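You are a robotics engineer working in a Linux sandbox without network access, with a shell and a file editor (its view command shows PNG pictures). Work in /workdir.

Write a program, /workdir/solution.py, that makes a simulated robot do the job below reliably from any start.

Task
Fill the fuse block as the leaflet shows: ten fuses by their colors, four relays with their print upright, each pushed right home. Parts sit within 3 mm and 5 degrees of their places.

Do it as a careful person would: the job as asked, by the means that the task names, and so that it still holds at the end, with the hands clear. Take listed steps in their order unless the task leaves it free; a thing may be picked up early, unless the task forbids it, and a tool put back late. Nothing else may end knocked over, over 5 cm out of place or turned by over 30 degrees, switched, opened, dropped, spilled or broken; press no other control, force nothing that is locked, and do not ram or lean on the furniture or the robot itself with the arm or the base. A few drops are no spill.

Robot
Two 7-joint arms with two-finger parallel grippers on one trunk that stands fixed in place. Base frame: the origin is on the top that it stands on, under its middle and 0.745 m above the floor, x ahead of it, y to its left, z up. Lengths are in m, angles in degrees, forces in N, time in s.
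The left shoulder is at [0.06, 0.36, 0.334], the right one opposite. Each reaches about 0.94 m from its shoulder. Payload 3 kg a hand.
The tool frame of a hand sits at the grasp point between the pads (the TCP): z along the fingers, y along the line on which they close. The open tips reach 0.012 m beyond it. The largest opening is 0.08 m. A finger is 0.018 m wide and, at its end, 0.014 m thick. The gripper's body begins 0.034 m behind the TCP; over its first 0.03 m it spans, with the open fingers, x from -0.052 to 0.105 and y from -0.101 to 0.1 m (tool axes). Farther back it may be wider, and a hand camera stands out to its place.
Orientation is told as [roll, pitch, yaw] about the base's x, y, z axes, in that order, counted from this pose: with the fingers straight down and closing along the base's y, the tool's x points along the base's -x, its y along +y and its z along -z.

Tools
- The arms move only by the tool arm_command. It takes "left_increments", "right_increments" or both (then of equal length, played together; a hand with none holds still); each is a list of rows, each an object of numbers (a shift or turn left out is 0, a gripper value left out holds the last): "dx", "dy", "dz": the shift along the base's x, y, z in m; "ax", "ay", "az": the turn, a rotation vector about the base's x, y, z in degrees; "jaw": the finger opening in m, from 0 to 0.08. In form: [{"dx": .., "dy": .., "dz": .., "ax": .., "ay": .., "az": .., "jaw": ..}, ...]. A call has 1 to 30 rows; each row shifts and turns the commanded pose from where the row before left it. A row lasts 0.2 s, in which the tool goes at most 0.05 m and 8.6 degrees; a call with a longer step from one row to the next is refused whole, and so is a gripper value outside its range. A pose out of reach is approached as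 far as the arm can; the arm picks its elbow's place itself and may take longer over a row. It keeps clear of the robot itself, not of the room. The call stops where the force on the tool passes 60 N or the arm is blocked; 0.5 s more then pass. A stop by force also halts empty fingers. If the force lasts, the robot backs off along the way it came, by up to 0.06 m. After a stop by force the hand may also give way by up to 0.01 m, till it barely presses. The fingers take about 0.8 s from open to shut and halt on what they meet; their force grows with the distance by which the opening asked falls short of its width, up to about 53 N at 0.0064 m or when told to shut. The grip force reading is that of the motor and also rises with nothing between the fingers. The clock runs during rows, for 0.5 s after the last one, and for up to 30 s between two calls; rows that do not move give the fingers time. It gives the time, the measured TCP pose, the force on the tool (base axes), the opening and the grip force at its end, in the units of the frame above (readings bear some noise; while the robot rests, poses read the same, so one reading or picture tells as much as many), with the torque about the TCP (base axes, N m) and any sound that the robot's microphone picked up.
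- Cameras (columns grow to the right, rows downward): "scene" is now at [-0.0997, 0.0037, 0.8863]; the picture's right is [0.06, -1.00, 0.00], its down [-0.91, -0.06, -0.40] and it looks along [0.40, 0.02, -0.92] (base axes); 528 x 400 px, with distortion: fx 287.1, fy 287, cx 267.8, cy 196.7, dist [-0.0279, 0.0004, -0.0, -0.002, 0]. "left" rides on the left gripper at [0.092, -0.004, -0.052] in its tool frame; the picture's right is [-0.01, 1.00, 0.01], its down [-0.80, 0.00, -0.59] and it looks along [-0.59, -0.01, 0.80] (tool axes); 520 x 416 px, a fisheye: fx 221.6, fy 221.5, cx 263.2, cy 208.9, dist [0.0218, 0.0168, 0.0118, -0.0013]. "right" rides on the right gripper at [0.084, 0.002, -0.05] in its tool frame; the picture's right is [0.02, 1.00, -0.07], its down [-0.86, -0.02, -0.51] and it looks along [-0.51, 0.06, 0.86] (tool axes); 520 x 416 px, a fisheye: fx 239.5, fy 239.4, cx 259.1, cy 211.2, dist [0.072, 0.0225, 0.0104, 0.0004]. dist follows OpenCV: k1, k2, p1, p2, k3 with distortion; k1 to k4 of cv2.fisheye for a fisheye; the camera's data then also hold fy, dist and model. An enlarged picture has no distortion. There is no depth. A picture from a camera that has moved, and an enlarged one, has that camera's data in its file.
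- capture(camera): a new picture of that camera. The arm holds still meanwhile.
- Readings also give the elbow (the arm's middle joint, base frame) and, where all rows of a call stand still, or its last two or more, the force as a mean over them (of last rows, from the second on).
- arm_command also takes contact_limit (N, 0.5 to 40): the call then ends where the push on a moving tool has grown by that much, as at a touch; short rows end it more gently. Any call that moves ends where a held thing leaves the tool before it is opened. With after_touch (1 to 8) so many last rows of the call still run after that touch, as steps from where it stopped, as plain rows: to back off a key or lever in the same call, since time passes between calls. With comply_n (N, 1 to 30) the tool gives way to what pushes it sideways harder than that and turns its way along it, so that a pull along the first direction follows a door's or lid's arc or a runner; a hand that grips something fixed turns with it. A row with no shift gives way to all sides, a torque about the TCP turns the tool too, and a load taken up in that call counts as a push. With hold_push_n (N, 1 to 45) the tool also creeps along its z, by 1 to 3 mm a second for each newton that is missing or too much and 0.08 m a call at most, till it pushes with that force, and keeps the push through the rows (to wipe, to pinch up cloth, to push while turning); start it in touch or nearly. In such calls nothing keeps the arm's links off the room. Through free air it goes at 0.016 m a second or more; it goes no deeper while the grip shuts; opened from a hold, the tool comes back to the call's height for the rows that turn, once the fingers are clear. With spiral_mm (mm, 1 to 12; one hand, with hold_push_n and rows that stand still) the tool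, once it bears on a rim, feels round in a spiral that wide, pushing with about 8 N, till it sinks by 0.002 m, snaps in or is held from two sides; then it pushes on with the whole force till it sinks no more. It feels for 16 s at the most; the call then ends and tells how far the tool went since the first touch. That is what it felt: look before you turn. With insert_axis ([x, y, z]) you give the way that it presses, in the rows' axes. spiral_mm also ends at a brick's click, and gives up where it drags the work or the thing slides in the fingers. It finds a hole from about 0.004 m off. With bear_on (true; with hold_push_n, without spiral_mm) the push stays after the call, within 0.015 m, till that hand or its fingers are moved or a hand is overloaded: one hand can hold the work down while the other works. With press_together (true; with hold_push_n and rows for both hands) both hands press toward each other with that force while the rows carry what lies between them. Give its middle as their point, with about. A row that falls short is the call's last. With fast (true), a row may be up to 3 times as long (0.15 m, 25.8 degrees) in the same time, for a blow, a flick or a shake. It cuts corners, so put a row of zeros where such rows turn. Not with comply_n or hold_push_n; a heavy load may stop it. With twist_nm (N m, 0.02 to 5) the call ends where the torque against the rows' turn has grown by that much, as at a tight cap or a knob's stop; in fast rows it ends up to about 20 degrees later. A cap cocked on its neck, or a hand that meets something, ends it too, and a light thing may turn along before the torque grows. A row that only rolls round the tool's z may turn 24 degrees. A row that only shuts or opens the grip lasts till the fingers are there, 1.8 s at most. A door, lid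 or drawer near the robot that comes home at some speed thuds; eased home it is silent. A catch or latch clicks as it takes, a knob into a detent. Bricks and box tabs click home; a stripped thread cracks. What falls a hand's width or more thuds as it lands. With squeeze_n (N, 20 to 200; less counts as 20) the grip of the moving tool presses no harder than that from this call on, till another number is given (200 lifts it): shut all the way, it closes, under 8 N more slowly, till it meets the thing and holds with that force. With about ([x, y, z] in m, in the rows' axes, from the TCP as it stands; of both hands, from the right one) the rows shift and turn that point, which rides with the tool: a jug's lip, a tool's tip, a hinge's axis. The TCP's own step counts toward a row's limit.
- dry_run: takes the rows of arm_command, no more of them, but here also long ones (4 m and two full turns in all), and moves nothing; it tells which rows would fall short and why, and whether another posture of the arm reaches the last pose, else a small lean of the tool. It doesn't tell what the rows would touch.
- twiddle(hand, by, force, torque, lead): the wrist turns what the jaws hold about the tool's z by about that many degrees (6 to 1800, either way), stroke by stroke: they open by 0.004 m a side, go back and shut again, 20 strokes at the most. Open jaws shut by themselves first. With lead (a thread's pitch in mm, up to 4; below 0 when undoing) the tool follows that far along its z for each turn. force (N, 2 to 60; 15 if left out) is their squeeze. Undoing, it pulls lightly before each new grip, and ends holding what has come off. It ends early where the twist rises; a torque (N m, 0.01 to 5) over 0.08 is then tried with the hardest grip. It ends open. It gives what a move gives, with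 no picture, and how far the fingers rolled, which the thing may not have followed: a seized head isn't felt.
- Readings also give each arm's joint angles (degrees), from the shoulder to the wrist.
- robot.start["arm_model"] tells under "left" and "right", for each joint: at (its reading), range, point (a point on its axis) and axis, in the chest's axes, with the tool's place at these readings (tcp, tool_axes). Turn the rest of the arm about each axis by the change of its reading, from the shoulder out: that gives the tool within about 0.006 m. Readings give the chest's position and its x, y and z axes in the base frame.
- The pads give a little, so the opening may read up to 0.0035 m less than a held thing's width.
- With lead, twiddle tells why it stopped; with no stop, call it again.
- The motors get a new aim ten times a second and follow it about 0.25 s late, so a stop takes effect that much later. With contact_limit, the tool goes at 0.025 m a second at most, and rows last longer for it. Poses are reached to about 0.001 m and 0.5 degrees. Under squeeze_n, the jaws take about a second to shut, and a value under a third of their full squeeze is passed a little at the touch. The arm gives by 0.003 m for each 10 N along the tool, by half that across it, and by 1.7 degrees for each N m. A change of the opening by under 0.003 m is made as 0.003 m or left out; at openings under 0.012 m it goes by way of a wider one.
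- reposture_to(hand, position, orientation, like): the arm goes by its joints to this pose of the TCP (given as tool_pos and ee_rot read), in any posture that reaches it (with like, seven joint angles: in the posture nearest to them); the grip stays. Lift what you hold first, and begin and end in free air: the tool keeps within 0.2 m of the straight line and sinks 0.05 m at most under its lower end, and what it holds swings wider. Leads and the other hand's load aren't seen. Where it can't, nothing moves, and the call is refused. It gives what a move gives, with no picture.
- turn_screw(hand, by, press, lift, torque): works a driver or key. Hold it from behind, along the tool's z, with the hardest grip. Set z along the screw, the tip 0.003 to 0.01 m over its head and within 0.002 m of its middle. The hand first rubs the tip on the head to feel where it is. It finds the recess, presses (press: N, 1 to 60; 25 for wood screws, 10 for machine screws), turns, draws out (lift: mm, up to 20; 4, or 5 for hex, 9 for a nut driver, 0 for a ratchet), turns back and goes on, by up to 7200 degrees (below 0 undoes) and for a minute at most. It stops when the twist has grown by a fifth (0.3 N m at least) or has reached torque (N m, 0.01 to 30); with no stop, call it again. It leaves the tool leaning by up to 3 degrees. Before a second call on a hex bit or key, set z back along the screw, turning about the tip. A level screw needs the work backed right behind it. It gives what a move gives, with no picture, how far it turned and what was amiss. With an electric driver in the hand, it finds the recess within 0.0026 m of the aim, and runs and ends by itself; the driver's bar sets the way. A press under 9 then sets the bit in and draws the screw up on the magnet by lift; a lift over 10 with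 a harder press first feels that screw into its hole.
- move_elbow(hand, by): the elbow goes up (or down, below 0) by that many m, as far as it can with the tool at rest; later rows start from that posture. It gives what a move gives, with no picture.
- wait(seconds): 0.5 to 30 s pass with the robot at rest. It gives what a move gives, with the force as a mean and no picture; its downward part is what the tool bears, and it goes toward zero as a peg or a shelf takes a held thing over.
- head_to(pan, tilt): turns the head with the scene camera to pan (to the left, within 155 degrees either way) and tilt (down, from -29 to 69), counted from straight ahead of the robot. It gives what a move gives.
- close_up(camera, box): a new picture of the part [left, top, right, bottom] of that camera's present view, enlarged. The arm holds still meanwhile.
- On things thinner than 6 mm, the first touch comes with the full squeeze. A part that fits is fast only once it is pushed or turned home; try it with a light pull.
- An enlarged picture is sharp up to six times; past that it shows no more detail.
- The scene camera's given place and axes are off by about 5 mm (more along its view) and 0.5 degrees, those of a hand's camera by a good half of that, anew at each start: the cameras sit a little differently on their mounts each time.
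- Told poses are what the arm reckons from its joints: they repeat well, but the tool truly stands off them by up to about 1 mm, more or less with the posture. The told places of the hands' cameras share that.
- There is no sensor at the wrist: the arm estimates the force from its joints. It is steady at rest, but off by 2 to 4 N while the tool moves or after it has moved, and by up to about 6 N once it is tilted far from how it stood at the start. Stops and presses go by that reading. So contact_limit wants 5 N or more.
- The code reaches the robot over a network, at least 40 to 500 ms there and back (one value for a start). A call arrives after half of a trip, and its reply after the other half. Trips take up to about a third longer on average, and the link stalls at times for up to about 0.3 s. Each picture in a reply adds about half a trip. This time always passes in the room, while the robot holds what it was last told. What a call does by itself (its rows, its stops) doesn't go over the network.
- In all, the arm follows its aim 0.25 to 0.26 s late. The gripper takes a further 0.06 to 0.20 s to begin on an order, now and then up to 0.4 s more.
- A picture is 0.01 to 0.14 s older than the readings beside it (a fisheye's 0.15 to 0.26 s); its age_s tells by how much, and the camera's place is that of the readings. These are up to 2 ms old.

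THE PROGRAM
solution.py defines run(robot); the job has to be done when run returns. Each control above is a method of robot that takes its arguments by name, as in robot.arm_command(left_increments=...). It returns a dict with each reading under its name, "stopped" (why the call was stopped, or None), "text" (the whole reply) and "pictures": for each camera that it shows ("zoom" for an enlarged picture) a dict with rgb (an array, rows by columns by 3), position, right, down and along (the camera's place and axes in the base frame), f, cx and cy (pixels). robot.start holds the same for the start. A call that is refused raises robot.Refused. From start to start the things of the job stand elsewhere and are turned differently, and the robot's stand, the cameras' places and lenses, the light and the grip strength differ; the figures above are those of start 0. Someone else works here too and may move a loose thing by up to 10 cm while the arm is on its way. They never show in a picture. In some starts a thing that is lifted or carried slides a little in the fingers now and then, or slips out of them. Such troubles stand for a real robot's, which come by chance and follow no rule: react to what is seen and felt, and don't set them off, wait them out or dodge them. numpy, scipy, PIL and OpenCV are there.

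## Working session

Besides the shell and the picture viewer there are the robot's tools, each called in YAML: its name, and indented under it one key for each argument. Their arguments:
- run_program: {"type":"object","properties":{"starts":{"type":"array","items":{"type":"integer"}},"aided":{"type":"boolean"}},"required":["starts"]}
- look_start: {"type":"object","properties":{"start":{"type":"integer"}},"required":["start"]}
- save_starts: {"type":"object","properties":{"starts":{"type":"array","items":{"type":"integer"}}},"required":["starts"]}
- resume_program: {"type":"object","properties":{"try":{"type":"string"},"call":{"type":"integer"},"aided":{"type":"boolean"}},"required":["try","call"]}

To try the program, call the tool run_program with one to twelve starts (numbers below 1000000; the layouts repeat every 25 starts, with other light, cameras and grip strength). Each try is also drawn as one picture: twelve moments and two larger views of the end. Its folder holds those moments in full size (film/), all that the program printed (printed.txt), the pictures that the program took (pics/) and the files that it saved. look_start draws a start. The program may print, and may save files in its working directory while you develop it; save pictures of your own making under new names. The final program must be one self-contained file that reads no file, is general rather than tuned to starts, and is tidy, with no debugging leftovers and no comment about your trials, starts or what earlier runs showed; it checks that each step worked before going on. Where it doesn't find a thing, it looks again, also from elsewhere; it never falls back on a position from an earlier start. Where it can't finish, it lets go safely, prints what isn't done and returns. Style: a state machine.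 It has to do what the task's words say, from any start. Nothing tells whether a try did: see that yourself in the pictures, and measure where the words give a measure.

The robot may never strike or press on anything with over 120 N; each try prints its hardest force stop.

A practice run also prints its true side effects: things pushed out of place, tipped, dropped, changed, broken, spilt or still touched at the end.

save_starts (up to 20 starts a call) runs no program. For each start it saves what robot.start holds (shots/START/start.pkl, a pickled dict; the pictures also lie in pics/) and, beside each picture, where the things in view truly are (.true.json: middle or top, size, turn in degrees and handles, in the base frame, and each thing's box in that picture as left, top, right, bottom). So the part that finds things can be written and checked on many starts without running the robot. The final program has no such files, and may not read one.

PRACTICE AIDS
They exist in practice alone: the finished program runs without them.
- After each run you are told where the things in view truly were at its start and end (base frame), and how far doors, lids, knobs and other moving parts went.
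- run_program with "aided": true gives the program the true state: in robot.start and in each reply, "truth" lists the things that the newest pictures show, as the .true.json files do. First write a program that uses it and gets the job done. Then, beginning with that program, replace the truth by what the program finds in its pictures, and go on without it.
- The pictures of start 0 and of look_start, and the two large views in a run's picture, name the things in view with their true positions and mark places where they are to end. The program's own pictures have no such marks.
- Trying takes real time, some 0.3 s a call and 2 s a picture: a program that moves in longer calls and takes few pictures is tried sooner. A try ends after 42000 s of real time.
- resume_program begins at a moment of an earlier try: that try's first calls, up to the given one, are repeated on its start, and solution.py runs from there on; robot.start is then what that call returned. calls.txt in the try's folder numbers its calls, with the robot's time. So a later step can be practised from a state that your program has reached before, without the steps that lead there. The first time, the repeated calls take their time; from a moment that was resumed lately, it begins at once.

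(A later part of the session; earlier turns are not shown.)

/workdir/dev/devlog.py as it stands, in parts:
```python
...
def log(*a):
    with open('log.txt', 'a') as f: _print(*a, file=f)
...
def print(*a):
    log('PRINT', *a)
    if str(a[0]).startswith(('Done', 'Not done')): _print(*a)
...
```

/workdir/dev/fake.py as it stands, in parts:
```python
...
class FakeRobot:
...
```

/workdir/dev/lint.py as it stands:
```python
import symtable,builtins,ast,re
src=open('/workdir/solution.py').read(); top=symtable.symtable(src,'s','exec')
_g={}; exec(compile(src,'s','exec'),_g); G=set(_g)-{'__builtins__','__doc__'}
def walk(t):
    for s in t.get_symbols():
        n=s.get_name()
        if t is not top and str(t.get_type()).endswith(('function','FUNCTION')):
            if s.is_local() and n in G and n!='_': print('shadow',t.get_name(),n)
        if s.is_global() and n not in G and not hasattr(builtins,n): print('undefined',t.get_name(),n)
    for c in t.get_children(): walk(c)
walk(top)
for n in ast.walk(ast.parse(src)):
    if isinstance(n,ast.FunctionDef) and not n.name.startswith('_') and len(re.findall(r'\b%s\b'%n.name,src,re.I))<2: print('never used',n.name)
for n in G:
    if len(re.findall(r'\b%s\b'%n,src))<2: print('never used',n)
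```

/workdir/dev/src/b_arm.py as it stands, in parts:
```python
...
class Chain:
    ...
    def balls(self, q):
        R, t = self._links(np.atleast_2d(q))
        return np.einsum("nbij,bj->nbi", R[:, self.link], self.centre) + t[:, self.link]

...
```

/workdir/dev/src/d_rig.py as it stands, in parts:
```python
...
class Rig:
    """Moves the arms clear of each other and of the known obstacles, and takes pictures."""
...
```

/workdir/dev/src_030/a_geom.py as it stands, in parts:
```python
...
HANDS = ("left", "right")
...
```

```bash
cd /workdir/dev; grep -n -A22 "^class Sheet" src/e_block.py | cut -c1-160; cat > t43.py <<'EOF'
from fake import *
import re
rig=Rig(FakeRobot('031_start104')); Q={'l':[],'r':[]}
for f in glob.glob('/workdir/runs/0[23]*/log.txt'):
    for l in open(f):
        m=re.search(r'#(\d+) [\d.]+ (\w+) ([lr]) (\[.*?\]) (\[.*?\]) \S+ (\[.*?\]) (\[.*?\])(.*)',l)
        if m and m[2]=='repos': Q[m[3]].append(eval(m[7]))
for h in HANDS:
    c=rig.chain[h]; b=c.balls(np.array(Q[h[0]],float)); print(h,len(b))
    for nm,v in (('xmin',(b[...,0]-c.radius).min(1)),('xmax',(b[...,0]+c.radius).max(1)),('|y|max',(abs(b[...,1])+c.radius).max(1)),('zmax',(b[...,2]+c.radius).max(1))): print('  ',nm,np.percentile(v,[0,0.1,1,50,99,99.9,100]).round(2))
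EOF
python t43.py
```

```text
145:class Sheet:
146-    """A leaflet. Its frame: origin amid the lower edge, x to the right, y up the sheet."""
147-    pose: Pose
148-    size: np.ndarray
149-    score: float
150-
151-    @property
152-    def box(self):
153-        half = np.array([self.size[0] / 2 + 0.008, self.size[1] / 2 + 0.008, 0.06])
154-        return Box(self.pose @ Pose([0, self.size[1] / 2, 0.004 - half[2]]), half)
155-
156-    def part(self, left, top, right, bottom, step=None):
157-        """Points over a part of the sheet, given in shares of its width and height; without step, its corners."""
158-        x0, x1 = (np.array([left, right]) - 0.5) * self.size[0]
159-        y0, y1 = (1 - np.array([top, bottom])) * self.size[1]
160-        if step is None:
161-            return plane(self.pose, [x0, x1], [y0, y1]).reshape(-1, 3)
162-        return plane(self.pose, np.arange(x0, x1, step), np.arange(y0, y1, -step))
163-
164-
165-def spot_sheets(pictures, table):
166-    """The leaflets: light rectangles that stand on the table and lean back."""
167-    step, found = 4 * MM, []
left 3435
   xmin [-0.28 -0.2  -0.16 -0.06 -0.01 -0.01 -0.01]
   xmax [0.18 0.19 0.24 0.46 0.66 0.7  0.71]
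   |y|max [0.43 0.43 0.44 0.49 0.73 0.74 0.76]
   zmax [0.48 0.5  0.54 0.72 0.78 0.79 0.8 ]
right 4899
   xmin [-0.32 -0.23 -0.16 -0.06 -0.02 -0.02 -0.02]
   xmax [0.18 0.19 0.22 0.47 0.66 0.68 0.71]
   |y|max [0.44 0.44 0.45 0.49 0.9  1.   1.12]
   zmax [0.51 0.58 0.62 0.72 0.77 0.78 0.84]
```

```bash
cd /workdir && wc -l dev/src/*.py && cat dev/build.sh
```

```text
    74 dev/src/a_geom.py
   172 dev/src/b_arm.py
    60 dev/src/c_cam.py
   253 dev/src/d_rig.py
   201 dev/src/e_block.py
   215 dev/src/f_parts.py
   146 dev/src/g_scene.py
   438 dev/src/h_plan.py
   158 dev/src/i_eyes.py
   419 dev/src/j_job.py
  2136 total
#!/bin/sh
# dev build (with logging) or "final"
cd /workdir/dev
if [ "$1" = final ]; then cat src/*.py | grep -v '# DEV$' > ../solution.py; else cat src/*.py devlog.py $1 > ../solution.py; fi
python -m py_compile ../solution.py
python lint.py
```

```bash
cd /workdir && cat dev/src/i_eyes.py
```

```text
# ---------------------------------------------------------------- looking at the table

def wall(x):
    return Box(Pose([x + 0.5, 0, 0.5]), np.array([0.5, 2, 1]))


def orbit(centre, azimuth, tilt, distance):
    return centre + turn(UP, azimuth) @ turn(EY, tilt) @ UP * distance


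class Eyes:
    """Takes the hand cameras round the table and keeps the scene up to date."""

    def __init__(self, rig, scene):
        self.rig, self.scene = rig, scene

    def close_up(self, hand, centre, reach):
        across = (self.rig.pose(hand) @ self.rig.mount[hand].told).R.T[:2]
        return self.rig.zoom(hand, centre + reach * np.vstack([across, -across]))

    def views_of(self, centre, azimuths=(), reach=0.075, distance=0.22):
        """Close pictures from above and from two sides; the azimuths given are tried first."""
        hand = "right" if centre[1] < 0 else "left"
        self.rig.park(OTHER[hand])
        yaw = heading(centre - self.rig.chain[hand].point[0])
        screens, pictures = self.scene.screens(centre), []
        sides = [*azimuths, *(yaw + np.array([100, -140, -60, 40, 160]))]
        for azimuth, tilt in [(0, 0)] + [(azimuth, tilt) for tilt in (33, 18) for azimuth in sides]:
            eye = orbit(centre, azimuth, tilt, distance)
            known = any(np.linalg.norm(eye - picture.pose.p) < 0.5 * distance * tilt / 33 for picture in pictures)
            if len(pictures) < 3 and not known and not any(box.hides(centre, eye) for box in screens):
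                with suppress(NoWay):
                    self.rig.view(hand, eye, centre, yaw)
                    pictures.append(self.close_up(hand, centre, reach))
        return pictures

    def study(self, shape, pose):
        """Look closely at what may be a part. Returns the part, or None."""
        pictures = self.views_of(pose.p, [heading(pose.R[:, 2])] if shape.name == "relay" else [])
        fitter = Fitter(pictures, pose.p, screens=self.scene.screens(pose.p))
        if not fitter.views:
            return None
        pose = fitter.settle(shape, pose, self.scene.block.table)
        upright = shape.name == "relay" and upright_print(pictures, shape, pose)
        part = Part(shape, upright or pose, fitter.score(shape, pose), fitter.colour(shape, pose), bool(upright))
        log('STUDY', shape.name, pose.p.round(4), pose.R[:, 2].round(2), 'score %.2f hue %.0f sat %.2f' % (part.score, heading(part.colour), np.linalg.norm(part.colour)), bool(upright), len(pictures))  # DEV
        return part if part.score > 0.36 and self.scene.free(pose.p) else None

    def sweep(self, shift):
        """Overlapping pictures of the table round the block; shift varies the places from which they are taken."""
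        middle, pictures = self.scene.block.pose.p[1], []
        for index, y in enumerate(middle + np.arange(-0.39, 0.66, 0.13) + 0.04 * ((shift + 1) % 3 - 1)):
            hand, x = "right" if y < -0.05 else "left", (0.42, 0.27)[(index + shift) % 2]
            with suppress(NoWay):
                self.rig.park(OTHER[hand])
                self.rig.view(hand, np.array([x, np.clip(y, middle - 0.3, 0.5), 0.45]), np.array([max(x, 0.36), y, 0]), 0)
                for ahead in (0.17, 0.43):
                    pictures.append(self.rig.zoom(hand, np.array([ahead, y, 0]) + 0.2 * np.array([EX, -EX, EY, -EY])))
        if len(pictures) < 6:
            raise Trouble("the table can't be seen")
        return pictures

    def candidates(self, pictures, low, high, rests):
        """Likely loose parts as (shape, pose), for rests given as (kind, axes, height of the top in mm)."""
        scene, found = self.scene, []
        for kind, axes, top in rests:
            shape = scene.shapes[kind]
            half, height = abs(axes) @ shape.half, scene.block.table + top * MM * scene.block.scale
            for score, x, y, yaw in find_tops(pictures, low, high, height, half[:2] - 0.2 * MM):
                found.append((score, shape, Pose([x, y, height - half[2]], turn(UP, yaw) @ axes)))
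        fits, solids = [], scene.solids()
        for _, shape, pose in sorted(found, key=lambda item: -item[0]):
            if len(fits) < 70 and min(box.distance(pose.p) for box in solids) > 0 and not any(
                    score > 0.5 and np.linalg.norm(pose.p - other.p) < 0.01 for score, _, other in fits):
                fitter = Fitter(pictures, pose.p, screens=scene.screens(pose.p))
                if fitter.views:
                    pose = fitter.settle(shape, pose, scene.block.table)
                    fits.append((fitter.score(shape, pose), shape, pose))
        kept = []
        for score, shape, pose in sorted(fits, key=lambda fit: -precedence(*fit[:2])):
            if score > 0.33 and scene.free(pose.p) and all(np.linalg.norm(pose.p - other.p) > 0.014 for _, _, other in kept):
                kept.append((score, shape, pose))
                log('CAND', shape.name, pose.p.round(3), '%.2f' % score)  # DEV
        return kept

    def still_there(self, part, pictures):
        fitter = Fitter(pictures, part.pose.p, screens=self.scene.screens(part.pose.p))
        if not fitter.views:
            return False
        fit = fitter.fit(part.shape, part.pose, (1, 1, 0, 0, 0, 2), count=64)
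        return fitter.score(part.shape, fit) > 0.36 and np.hypot(*np.divide(fit.gap(part.pose), (1.5 * MM, 5))) < 1

    def survey(self, attempt):
        """Find the racks, the loose parts and all else on the table. Later attempts also look for parts in odd places."""
        scene, pictures = self.scene, self.sweep(attempt)
        low, high = np.array([[-0.04, -0.5], [0.64, 0.78]]) + [0, scene.block.pose.p[1]]
        scene.racks = find_racks(pictures, low, high - [0, 0.25], scene.block) or scene.racks
        table = TableMap(pictures, low, high, scene.block.table, scene.solids())
        bulky = table.bulky(scene.solids())
        scene.bulky += bulky
        self.rig.obstacles += bulky
        lying, standing, on_end = turn(EY, 90), np.eye(3), turn(EX, 90)
        rests = [("fuse", lying, 8.9), ("fuse", standing, 39.6), ("relay", lying, 28), ("relay", standing, 45),
                 ("relay", standing, 37)]
        if attempt:
            rests += [("fuse", lying, top) for top in range(15, 76, 6)] + [("relay", lying, top) for top in range(51, 88, 6)]
            rests += [("fuse", axes, top) for axes in (standing, on_end) for top in (22, 29, 47, 62, 70)]
        doubtful = [part for part in scene.parts if not self.still_there(part, pictures)]
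        scene.parts = [part for part in scene.parts if part not in doubtful]
        leads = [(part.score, part.shape, part.pose) for part in doubtful]
        leads += self.candidates(pictures, low, high - [0, 0.1 if attempt else 0.25], rests)
        for score, shape, pose in sorted(leads, key=lambda lead: (lead[0] < 0.44, -lead[2].p[1])):
            known = any(part.pose.gap(pose)[0] < 0.014 and scene.sure(part) for part in scene.matches().values())
            if not known and (score >= 0.44 or not scene.complete(surely=True)):
                scene.add(self.study(shape, pose))
        scene.clutter = table.clutter(scene.solids() + scene.loose())
        spots = table.spots() if scene.spots is None else scene.spots
        scene.spots = spots[np.min([box.distance(spots) for box in scene.clutter + TRUNK], 0) > 0.035]

    def confirm(self, hand, part):
        """From above a part: check that it still lies there, and set its place as this hand sees it."""
        shape, pose = part.shape, part.pose
        fitter = Fitter([self.close_up(hand, pose.p, 0.07)], pose.p, screens=self.scene.screens(pose.p))
        if not fitter.views or fitter.weights(shape, pose).sum() < 15:
            return True
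        fit = fitter.fit(shape, pose, (0.8, 0.8, 0, 0, 0, 1), levels=(0, 1, 1, 2, 2))
        log('CONFIRM %.2f %.2f' % (fitter.score(shape, fit), fitter.score(shape, pose)), ((fit.p - pose.p) / MM).round(1))  # DEV
        if fit.gap(pose)[0] < (5 if fitter.score(shape, fit) > 0.45 else 2) * MM:
            part.pose = fit
        return fitter.score(shape, part.pose) > 0.25

    def grip_seen(self, hand, shape, grip, pictures):
        """The grip as pictures of the held part show it."""
        tool = self.rig.pose(hand)
        guess = tool @ grip.inverse()
        fingers = [Box(tool @ box.pose, box.half) for box in hand_boxes(grip_width(shape, grip) - 2 * MM)[:6]]
        fitter = Fitter(pictures, guess.p, 0.05, fingers)
        fits = [fitter.fit(shape, guess, (shift, 0.5, shift, 0.4, tilt, 0.4), tool.R, levels, 200)
                for shift, tilt, levels in ((0.7, 1.5, (1, 1, 2, 2, 2)), (2, 6, (0, 0, 1, 1, 2, 2, 2)),
                                            (5, 15, (0, 0, 0, 0, 1, 1, 1, 2, 2, 2)))]
        best = max(fits, key=lambda fit: fitter.score(shape, fit) - 0.01 * np.hypot(*np.divide(fit.gap(guess), (MM, 3))))
        for fit in fits: log('  GRIP %.2f' % fitter.score(shape, fit), ((fit.p - guess.p) @ tool.R / MM).round(1), (rotvec(fit.R @ guess.R.T) @ tool.R).round(1), '*' * (fit is best))  # DEV
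        if fitter.score(shape, best) < 0.25:
            raise Trouble(f"the {shape.name} doesn't show between the fingers")
        return best.inverse() @ tool

    def standing_out(self, seat, pictures):
        """How far the part in a seat stands above its home, or infinity if none shows there."""
        shape, home = self.scene.shapes[seat.kind], self.scene.home(seat)
        fitter = Fitter(pictures, home.p, screens=self.scene.screens(home.p))
        if not fitter.views:
            raise Trouble(f"{seat} can't be seen")
        fits = [fitter.fit(shape, home.shifted(rise * MM * UP), (0.5, 0.5, 1.5, 0, 0, 0.5), which=shape.on_body) for rise in (0, 4, 9)]
        best = max(fits, key=lambda fit: fitter.score(shape, fit, which=shape.on_body))
        log('SEAT', seat, '%.2f' % fitter.score(shape, best, which=shape.on_body), ((best.p - home.p) / MM).round(1))  # DEV
        return best.p[2] - home.p[2] if fitter.score(shape, best, which=shape.on_body) > 0.25 else np.inf
```

```bash
cd /workdir && cat dev/src/j_job.py | head -420
```

```text
# ---------------------------------------------------------------- the job

class State(Enum):
    FIND_LEAFLETS = auto()
    FIND_BLOCK = auto()
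    READ_LEAFLET = auto()
    SURVEY = auto()
    CHOOSE = auto()
    DRAG = auto()
    PICK = auto()
    LAY = auto()
    HAND_OVER = auto()
    INSERT = auto()
    PRESS = auto()
    INSPECT = auto()
    RECOVER = auto()
    FINISH = auto()
    END = auto()


MOST_LOOKS, MOST_TRIES, MOST_PRESSES, MOST_TROUBLES, MOST_SECONDS = 4, 16, 3, 60, 9000
GENTLY = 20  # squeeze in N for a part that the fingers may meet askew


class Job:
    """The state machine. Each state is the method of that name, and returns the next state."""

    def __init__(self, robot):
        self.rig = Rig(robot)
        self.sheets = []
        self.scene = self.eyes = self.planner = None
        self.seat = self.aim_seat = self.part = self.plan = self.holder = self.grip = None
        self.looks = self.fumbles = self.troubles = 0

    def run(self):
        state = State.FIND_LEAFLETS
        while state is not State.END:
            log('==', state.name, self.seat or '')  # DEV
            try:
                state = getattr(self, state.name.lower())()
            except Trouble as trouble:
                print(f"{state.name}: {trouble}")
                log('TROUBLE', state.name, trouble)  # DEV
                state = self.after_trouble(state)
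            if state in (State.SURVEY, State.CHOOSE) and self.rig.now["time_s"] > MOST_SECONDS:
                state = State.FINISH

    def after_trouble(self, state):
        self.troubles += 1
        if state in (State.FIND_LEAFLETS, State.FIND_BLOCK, State.READ_LEAFLET):
            self.looks += 1
            return state if self.looks < 2 * MOST_LOOKS else State.FINISH
        return State.RECOVER if self.troubles < MOST_TROUBLES else State.FINISH

    def find_leaflets(self):
        """Look ahead from near the robot. The leaflets, and the wall behind them, bound the room to work in."""
        rig, pictures = self.rig, []
        for hand in HANDS:
            raised = rig.pose(hand).shifted(UP * (0.38 - rig.pose(hand).p[2]))
            rig.slide(hand, raised)
            rig.slide(hand, raised.shifted(EX * min(0, 0.44 - raised.p[0])))
        rig.obstacles, rig.floor = TRUNK + [wall(0.56), Box(Pose([0.85, 0, 0.14]), np.array([0.37, 1.5, 0.16]))], 0.2
        for hand in HANDS:
            rig.park(OTHER[hand])
            rig.travel(hand, Pose([0.4, SIDE[hand] * (0.2, 0.3, 0.12)[self.looks % 3], 0.42], hand_axes(0, -25)))
            pictures.append(rig.capture(hand))
        self.sheets = sorted(spot_sheets(pictures, -0.005), key=lambda sheet: sheet.pose.p[1])
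        if len(self.sheets) < (2 if self.looks < 2 else 1):
            raise Trouble("the leaflets weren't found")
        back = max(sheet.pose.p[0] for sheet in self.sheets) + 0.15
        rig.obstacles, rig.floor = TRUNK + [sheet.box for sheet in self.sheets] + [wall(back)], TRAVEL_HEIGHT
        self.looks = 0
        return State.FIND_BLOCK

    def find_block(self):
        """Find the block, and calibrate both cameras on its slots."""
        rig, sightings = self.rig, []
        places = [sheet.pose.p[1] + shift for sheet in self.sheets for shift in (-0.05, -0.2, 0.1)]
        eye = np.array([0.38, places[self.looks % len(places)], 0.45])
        rig.park("left")
        rig.view("right", eye, eye - UP, 0)
        block = spot_block(rig.capture("right"))
        picture = rig.zoom("right", block.at(BLOCK_MIDDLE * [1, 1, 0] + grid((-0.19, 0.19), (-0.13, 0.13), [0])))
        block, slots, _ = match_slots(picture, block, 0.07)
        if len(slots) < 10:
            raise Trouble("the block wasn't found")
        for hand in ("right", "left"):
            rig.park(OTHER[hand])
            centre, whites = block.at(SLOT_MIDDLES.mean(0)), []
            for azimuth, tilt, yaw, distance in ((90, 40, 0, 0.2), (-90, 40, 0, 0.2), (0, 0, 0, 0.42),
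                                                 (180, 25, 90, 0.2), (180, 15, 160, 0.25)):
                with suppress(NoWay):
                    rig.view(hand, orbit(centre, azimuth, tilt, distance), centre, -SIDE[hand] * yaw)
                    picture = rig.zoom(hand, block.at(SLOT_MIDDLES * 1.15))
                    _, slots, pixels = match_slots(picture, block)
                    if len(slots) >= 20:
                        sightings.append((picture, slots, pixels))
                        whites.append(white_of_print(picture, block))
            if len(whites) < 2:
                raise Trouble(f"the {hand} camera doesn't make out the block's slots")
            rig.mount[hand].white = np.mean(whites, 0)
            block, misfit = calibrate(sightings, block, list(rig.mount.values()))
            log('CAL', len(whites), block.pose.p.round(4), block.table, block.scale, misfit, [(m.error.p.round(4), rotvec(m.error.R).round(2)) for m in rig.mount.values()])  # DEV
            if misfit > MM:
                raise Trouble("the views of the block don't agree")
        self.scene = Scene(block, self.sheets)
        self.eyes, self.planner, self.looks = Eyes(rig, self.scene), Planner(rig, self.scene), 0
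        return State.READ_LEAFLET

    def read_leaflet(self):
        rig = self.rig
        sheets = sorted(self.sheets, key=lambda sheet: abs(sheet.pose.p[1] - self.scene.block.pose.p[1]))
        sheet = sheets[self.looks // 3 % len(sheets)]
        hand = "right" if sheet.pose.p[1] < 0 else "left"
        eye = sheet.part(0, 0, 1, 1).mean(0) + 0.36 * unit(sheet.pose.R @ [(0, 0.3, -0.3)[self.looks % 3], 0, 1] + 0.3 * UP)
        rig.park(OTHER[hand])
        rig.view(hand, eye, sheet.part(0, 0, 1, 0.4).mean(0), heading(sheet.pose.R[:, 0]) + 90)
        seats = read_plan(rig.zoom(hand, sheet.part(*PLAN_PANEL)), sheet)
        self.scene.seats, self.looks = read_steps(rig.zoom(hand, sheet.part(0, 0, 1.05, 1)), sheet, seats), 0
        log('SEATS', [(str(s)[:8], s.step) for s in self.scene.seats])  # DEV
        return State.SURVEY

    def survey(self):
        self.eyes.survey(self.looks)
        self.looks += 1
        if not self.scene.complete(surely=True) and self.looks < MOST_LOOKS:
            return State.SURVEY
        self.looks = 0
        return State.CHOOSE

    def choose(self):
        """Take the next seat in the leaflet's order and plan for its part. Parts that the block would shut in are moved first."""
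        scene, matches = self.scene, self.scene.matches()
        seats = [seat for seat in scene.seats if seat in matches and seat.tries < MOST_TRIES]
        if not seats:
            return State.INSPECT
        later = [] if any(seat.filled for seat in scene.seats) else seats[1:]
        early = next((seat for seat in later if seat.tries < 5 and self.planner.cramped(matches[seat])), None)
        self.seat = early or seats[0]
        self.seat.tries += 1
        self.part, self.plan = self.planner.fetch(matches[self.seat], None if early else self.seat)
        log('PLAN', self.seat, 'early' * bool(early), self.plan.job, self.plan.hand, '%.1f' % self.plan.cost, self.part.pose.p.round(3), np.round(self.plan.shift, 3))  # DEV
        if not self.plan:
            self.seat.tries += 2
            scene.remove(self.part)
            raise Trouble(f"there is no way to get the part for {self.seat}")
        return State.PICK if self.plan.grip else State.DRAG

    def go_above(self, plan):
        self.planner.failed.append(plan)
        self.rig.park(OTHER[plan.hand])
        self.rig.approach(plan.hand, plan.route(), plan.posture)
        self.rig.move(plan.hand, above(plan.tool), jaw=None if self.holder else plan.opening)

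    def go_to_part(self):
        """Go above the chosen part and look at it. Returns the plan's tool pose, corrected, or None if the part isn't there."""
        planned = self.part.pose
        self.go_above(self.plan)
        if self.eyes.confirm(self.plan.hand, self.part):
            return self.part.pose @ planned.inverse() @ self.plan.tool
        return None

    def lower(self, hand, tool, careful=0.045):
        """Go straight down, the last part by feel. Returns how far short of the pose the hand stopped."""
        rig = self.rig
        if rig.pose(hand).p[2] > tool.p[2] + careful:
            rig.move(hand, tool.shifted(careful * UP), 0.02)
        if not rig.slide(hand, tool, 4 * MM, contact_limit=9) and not rig.now["stopped"]:
            raise NoWay(f"the {hand} hand can't get down there")
        return rig.pose(hand).p[2] - tool.p[2]

    def rise(self, hand):
        """Go up to travelling height, as far as the arm allows. An arm that is too near itself for that unfolds a little."""
        rig = self.rig
        for _ in range(3):
            target = above(rig.aim[hand])
            if rig.aim[hand].gap(target)[0] < MM or rig.slide(hand, target, 0.015):
                break
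            outward = unit((rig.aim[hand].p - rig.chain[hand].point[0]) * [1, 1, 0])
            rig.slide(hand, rig.aim[hand].shifted(0.012 * (outward + UP)), 6 * MM)
        if rig.aim[hand].gap(entry(hand, rig.aim[hand]))[0] > MM:
            rig.slide(hand, entry(hand, rig.aim[hand]))

    def holds(self, hand, grip):
        return abs(self.rig.opening(hand) + MM - grip_width(self.part.shape, grip)) < 3.5 * MM

    def let_go(self, hand, opening):
        """Open the fingers, lift them and feel that they are empty. A part that came along is taken down again."""
        rig, low = self.rig, self.rig.aim[hand]
        for wider in (0, 0.01, 0.02):
            rig.jaw(hand, min(opening + wider, 0.08))
            self.holder = None
            rig.move(hand, low.shifted(0.05 * UP), 0.015)
            rig.jaw(hand, 0, GENTLY)
            if rig.opening(hand) < 3 * MM:
                return
            self.lower(hand, low)
        raise Trouble(f"the {self.part.shape.name} clings to the fingers")

    def look_again(self, hand, pose):
        """Take the hand away, and see how the part lies that should be at pose now."""
        self.scene.remove(self.part)
        self.rise(hand)
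        part = self.eyes.study(self.part.shape, pose)
        self.scene.add(part)
        return State.CHOOSE if part and self.scene.sure(part) and self.scene.complete() else State.SURVEY

    def missed(self):
        """The chosen part wasn't where it had been seen."""
        self.scene.misses.append(self.part.pose.p)
        return self.look_again(self.plan.hand, self.part.pose)

    def bumped(self):
        """The fingers came down on something. The other hand, or the hand turned round, would fare no better."""
        self.planner.failed += [replace(self.plan, hand=hand, tool=self.plan.tool @ Pose(R=turn(UP, half)))
                                for hand in HANDS for half in (0, 180)]
        return self.look_again(self.plan.hand, self.part.pose)

    def drag(self):
        """Draw a part along the table, out of a tight place."""
        rig, plan, hand = self.rig, self.plan, self.plan.hand
        tool, reach = self.go_to_part(), (0 if plan.job == "pinch" else 6 * MM)
        if not tool:
            return self.missed()
        if abs(self.lower(hand, tool.shifted(-reach * UP)) - reach) > 4 * MM:
            return self.bumped()
        self.scene.remove(self.part)
        if plan.job == "pinch":
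            rig.jaw(hand, 0, GENTLY)
            rig.slide(hand, rig.aim[hand].shifted(plan.shift + 2 * MM * UP), 4 * MM, contact_limit=15)
            self.let_go(hand, plan.opening)
        else:
            rig.slide(hand, rig.aim[hand].shifted(plan.shift), 3 * MM, hold_push_n=8, insert_axis=[0, 0, -1])
        return self.look_again(hand, plan.goal)

    def pick(self):
        rig, hand, grip = self.rig, self.plan.hand, self.plan.grip
        tool = self.go_to_part()
        if not tool:
            return self.missed()
        if self.lower(hand, tool) > 2 * MM:
            return self.bumped()
        rig.jaw(hand, 0)
        if abs(grip.R[2, 1]) > 0.9:
            # Taken by its length, the part may have one pad between its pins.
            middle = np.clip(self.part.shape.half[2] - (rig.opening(hand) + MM) / 2, grip.p[2], 0)
            grip = Pose([*grip.p[:2], middle], grip.R)
        if not self.holds(hand, grip):
            rig.jaw(hand, self.plan.opening)
            return self.missed()
        self.aim_seat = self.scene.seat_for(self.part)
        self.scene.remove(self.part)
        self.holder, self.grip, self.fumbles = hand, grip, 0
        self.rise(hand)
        self.look_at_grip()
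        return self.onward()

    def onward(self):
        use = grip_use(self.part.shape, self.grip) if self.plan.job == "fit" else "move"
        return {"insert": State.INSERT, "give": State.HAND_OVER, "move": State.LAY}[use]

    def look_at_grip(self, hands=None):
        """See how the part sits in the fingers, and which way up its print is."""
        part, tool = self.part, self.rig.pose(self.holder)
        if not self.holds(self.holder, self.grip):
            raise Trouble(f"the {part.shape.name} has left the fingers")
        middle = (tool @ self.grip.inverse()).backed(5 * MM).p
        pictures = [self.eyes.close_up(hand, middle, 0.045) for hand in hands or [self.holder]]
        self.grip = self.eyes.grip_seen(self.holder, part.shape, self.grip, pictures)
        if part.shape.name == "relay" and (upright := upright_print(pictures, part.shape, tool @ self.grip.inverse())):
            self.grip, part.print_read = upright.inverse() @ tool, True

    def lay(self):
        hand = self.holder
        plan = self.planner.laying(hand, self.grip, self.part, self.aim_seat)
        if not plan:
            raise Trouble(f"there is no place to lay the {self.part.shape.name}")
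        self.go_above(plan)
        if self.lower(hand, plan.tool, 0.035) > 7 * MM:
            raise Trouble("something lies where the part was to go")
        self.let_go(hand, plan.opening)
        self.planner.failed.pop()
        if self.aim_seat:
            self.aim_seat.layings += 1
        return self.look_again(hand, plan.goal)

    def hand_over(self):
        """The other hand takes the part by its top."""
        rig, shape, giver, taker = self.rig, self.part.shape, self.holder, OTHER[self.holder]
        giving, taking = self.planner.meeting(giver, shape, self.grip)
        log('MEET %.1f %.1f' % (giving.cost, taking.cost), taking.tool.p)  # DEV
        rig.travel(giver, giving.tool, giving.posture)
        rig.travel(taker, taking.tool.backed(0.09), taking.posture)
        rig.move(taker, taking.tool.backed(0.035), jaw=0.045)
        self.look_at_grip(HANDS)
        if grip_use(shape, self.grip) != "give":
            raise Trouble(f"the {shape.name} has slid in the fingers")
        grip = taking_grip(shape, self.grip)
        tool = rig.pose(giver) @ self.grip.inverse() @ grip
        rig.move(taker, tool.backed(0.02), 0.01)
        rig.slide(taker, tool, 4 * MM, contact_limit=10)
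        if rig.pose(taker).gap(tool)[0] > 3 * MM:
            raise Trouble("the hands met too soon")
        rig.jaw(taker, 0)
        if not self.holds(taker, grip):
            raise Trouble(f"the {taker} hand missed the {shape.name}")
        self.holder, self.grip = taker, grip
        rig.jaw(giver, 0.045)
        rig.move(giver, rig.aim[giver].backed(0.09))
        return State.INSERT

    def insert(self):
        rig, hand, part = self.rig, self.holder, self.part
        plan = self.planner.insertion(hand, self.grip, self.seat, part)
        if not plan or (part.shape.name == "relay" and not part.print_read):
            return State.LAY
        self.go_above(plan)
        pins, snaps = part.shape.pin_length, rig.snaps
        for spiral in (4, 3, 6):
            rig.move(hand, (plan.goal @ self.grip).shifted((pins + 0.03) * UP), 0.015)
            self.look_at_grip()
            if grip_use(part.shape, self.grip) != "insert":
                raise Trouble(f"the {part.shape.name} has slid in the fingers")
            tool = plan.goal @ self.grip
            if self.lower(hand, tool.shifted((pins + 2 * MM) * UP)) > 2 * MM:
                raise Trouble(f"something is in the way over {self.seat}")
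            rig.slide(hand, tool, 2 * MM, contact_limit=6)
            rig.slide(hand, rig.aim[hand], hold_push_n=14, spiral_mm=spiral, insert_axis=[0, 0, -1])
            log('ENTERED %.1f' % ((pins - rig.pose(hand).p[2] + tool.p[2]) / MM))  # DEV
            if rig.snaps == snaps and rig.pose(hand).p[2] - tool.p[2] < pins - 2.2 * MM:
                rig.push(hand)
            self.seat.snapped = rig.snaps > snaps
            log('INSERTED', self.seat.snapped, ((rig.pose(hand).p - tool.p) @ tool.R / MM).round(1))  # DEV
            if self.seat.snapped or rig.pose(hand).p[2] - tool.p[2] < pins / 2:
                break
        else:
            raise Trouble(f"the {part.shape.name} won't go into its seat")
        rig.jaw(hand, plan.opening)
        self.holder, self.seat.filled = None, True
        self.planner.forget()
        self.rise(hand)
        # A relay can snap in a little askew; a press on its top sets it flat.
        return State.CHOOSE if self.seat.snapped and self.seat.kind == "fuse" else State.PRESS

    def press(self):
        """Press a part right home with the shut fingertips."""
        self.seat.presses += 1
        plan = self.planner.pressing(self.seat)
        if not plan:
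            raise Trouble(f"{self.seat} can't be reached")
        self.go_above(plan)
        snaps = self.rig.snaps
        self.lower(plan.hand, plan.tool)
        self.rig.push(plan.hand)
        self.seat.snapped |= self.rig.snaps > snaps
        self.rise(plan.hand)
        self.planner.forget()
        return State.CHOOSE if self.seat.snapped else State.INSPECT

    def inspect(self):
        """Look whether each part that was put in is there and right home."""
        scene, proud = self.scene, []
        for side in (-1, 1):
            seats = [seat for seat in scene.seats if seat.filled and SEATS[seat.kind][seat.number][0] * side > 0]
            pictures = self.eyes.views_of(scene.block.at([0.056 * side, 0.028, 0.03]), reach=0.09) if seats else []
            for seat in seats:
                height = self.eyes.standing_out(seat, pictures)
                seat.filled = height < scene.shapes[seat.kind].pin_length - 1.5 * MM
                seat.home = height < 2.5 * MM
                if not seat.filled:
                    raise Trouble(f"{seat} isn't in its seat")
                if not seat.home and seat.presses < MOST_PRESSES:
                    proud.append(seat)
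        if proud:
            self.seat = proud[0]
            return State.PRESS
        return State.CHOOSE if any(seat.tries < MOST_TRIES for seat in scene.matches()) else State.FINISH

    def recover(self):
        """Get both hands up and apart. With a part in hand try once more, then lay it down; look for a part that is lost."""
        rig = self.rig
        if self.holder and not self.holds(self.holder, self.grip):
            self.holder = None
        for hand in sorted(HANDS, key=lambda hand: hand == self.holder):
            rig.aim[hand] = rig.pose(hand)
            if hand != self.holder and rig.now[hand + "_finger_force"] > 10:
                rig.jaw(hand, min(rig.opening(hand) + 8 * MM, 0.08))
            if hand != self.holder and rig.pose(hand).gap(rig.pose(OTHER[hand]))[0] < 0.1:
                rig.move(hand, rig.aim[hand].backed(0.07))
            self.rise(hand)
        if self.holder:
            self.fumbles += 1
            return self.onward() if self.fumbles < 2 else State.LAY
        return State.CHOOSE if self.scene.complete(surely=True) else State.SURVEY

    def finish(self):
        """Let go, clear the hands and tell what isn't done."""
        rig = self.rig
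        with suppress(Trouble):
            if self.holder:
                self.lower(self.holder, Pose([*rig.pose(self.holder).p[:2], 0], rig.pose(self.holder).R), 0.12)
                rig.jaw(self.holder, 0.05)
        for hand in HANDS:
            with suppress(Trouble):
                self.rise(hand)
                rig.park(hand)
        if not self.scene or not self.scene.seats:
            print("Not done: nothing was put in, as the block or its leaflet wasn't made out.")
        elif missing := [str(seat) for seat in self.scene.seats if not seat.home]:
            print("Not done:", "; ".join(missing))
        else:
            print("Done: all fuses and relays are right home.")
        return State.END


def run(robot):
    Job(robot).run()
```

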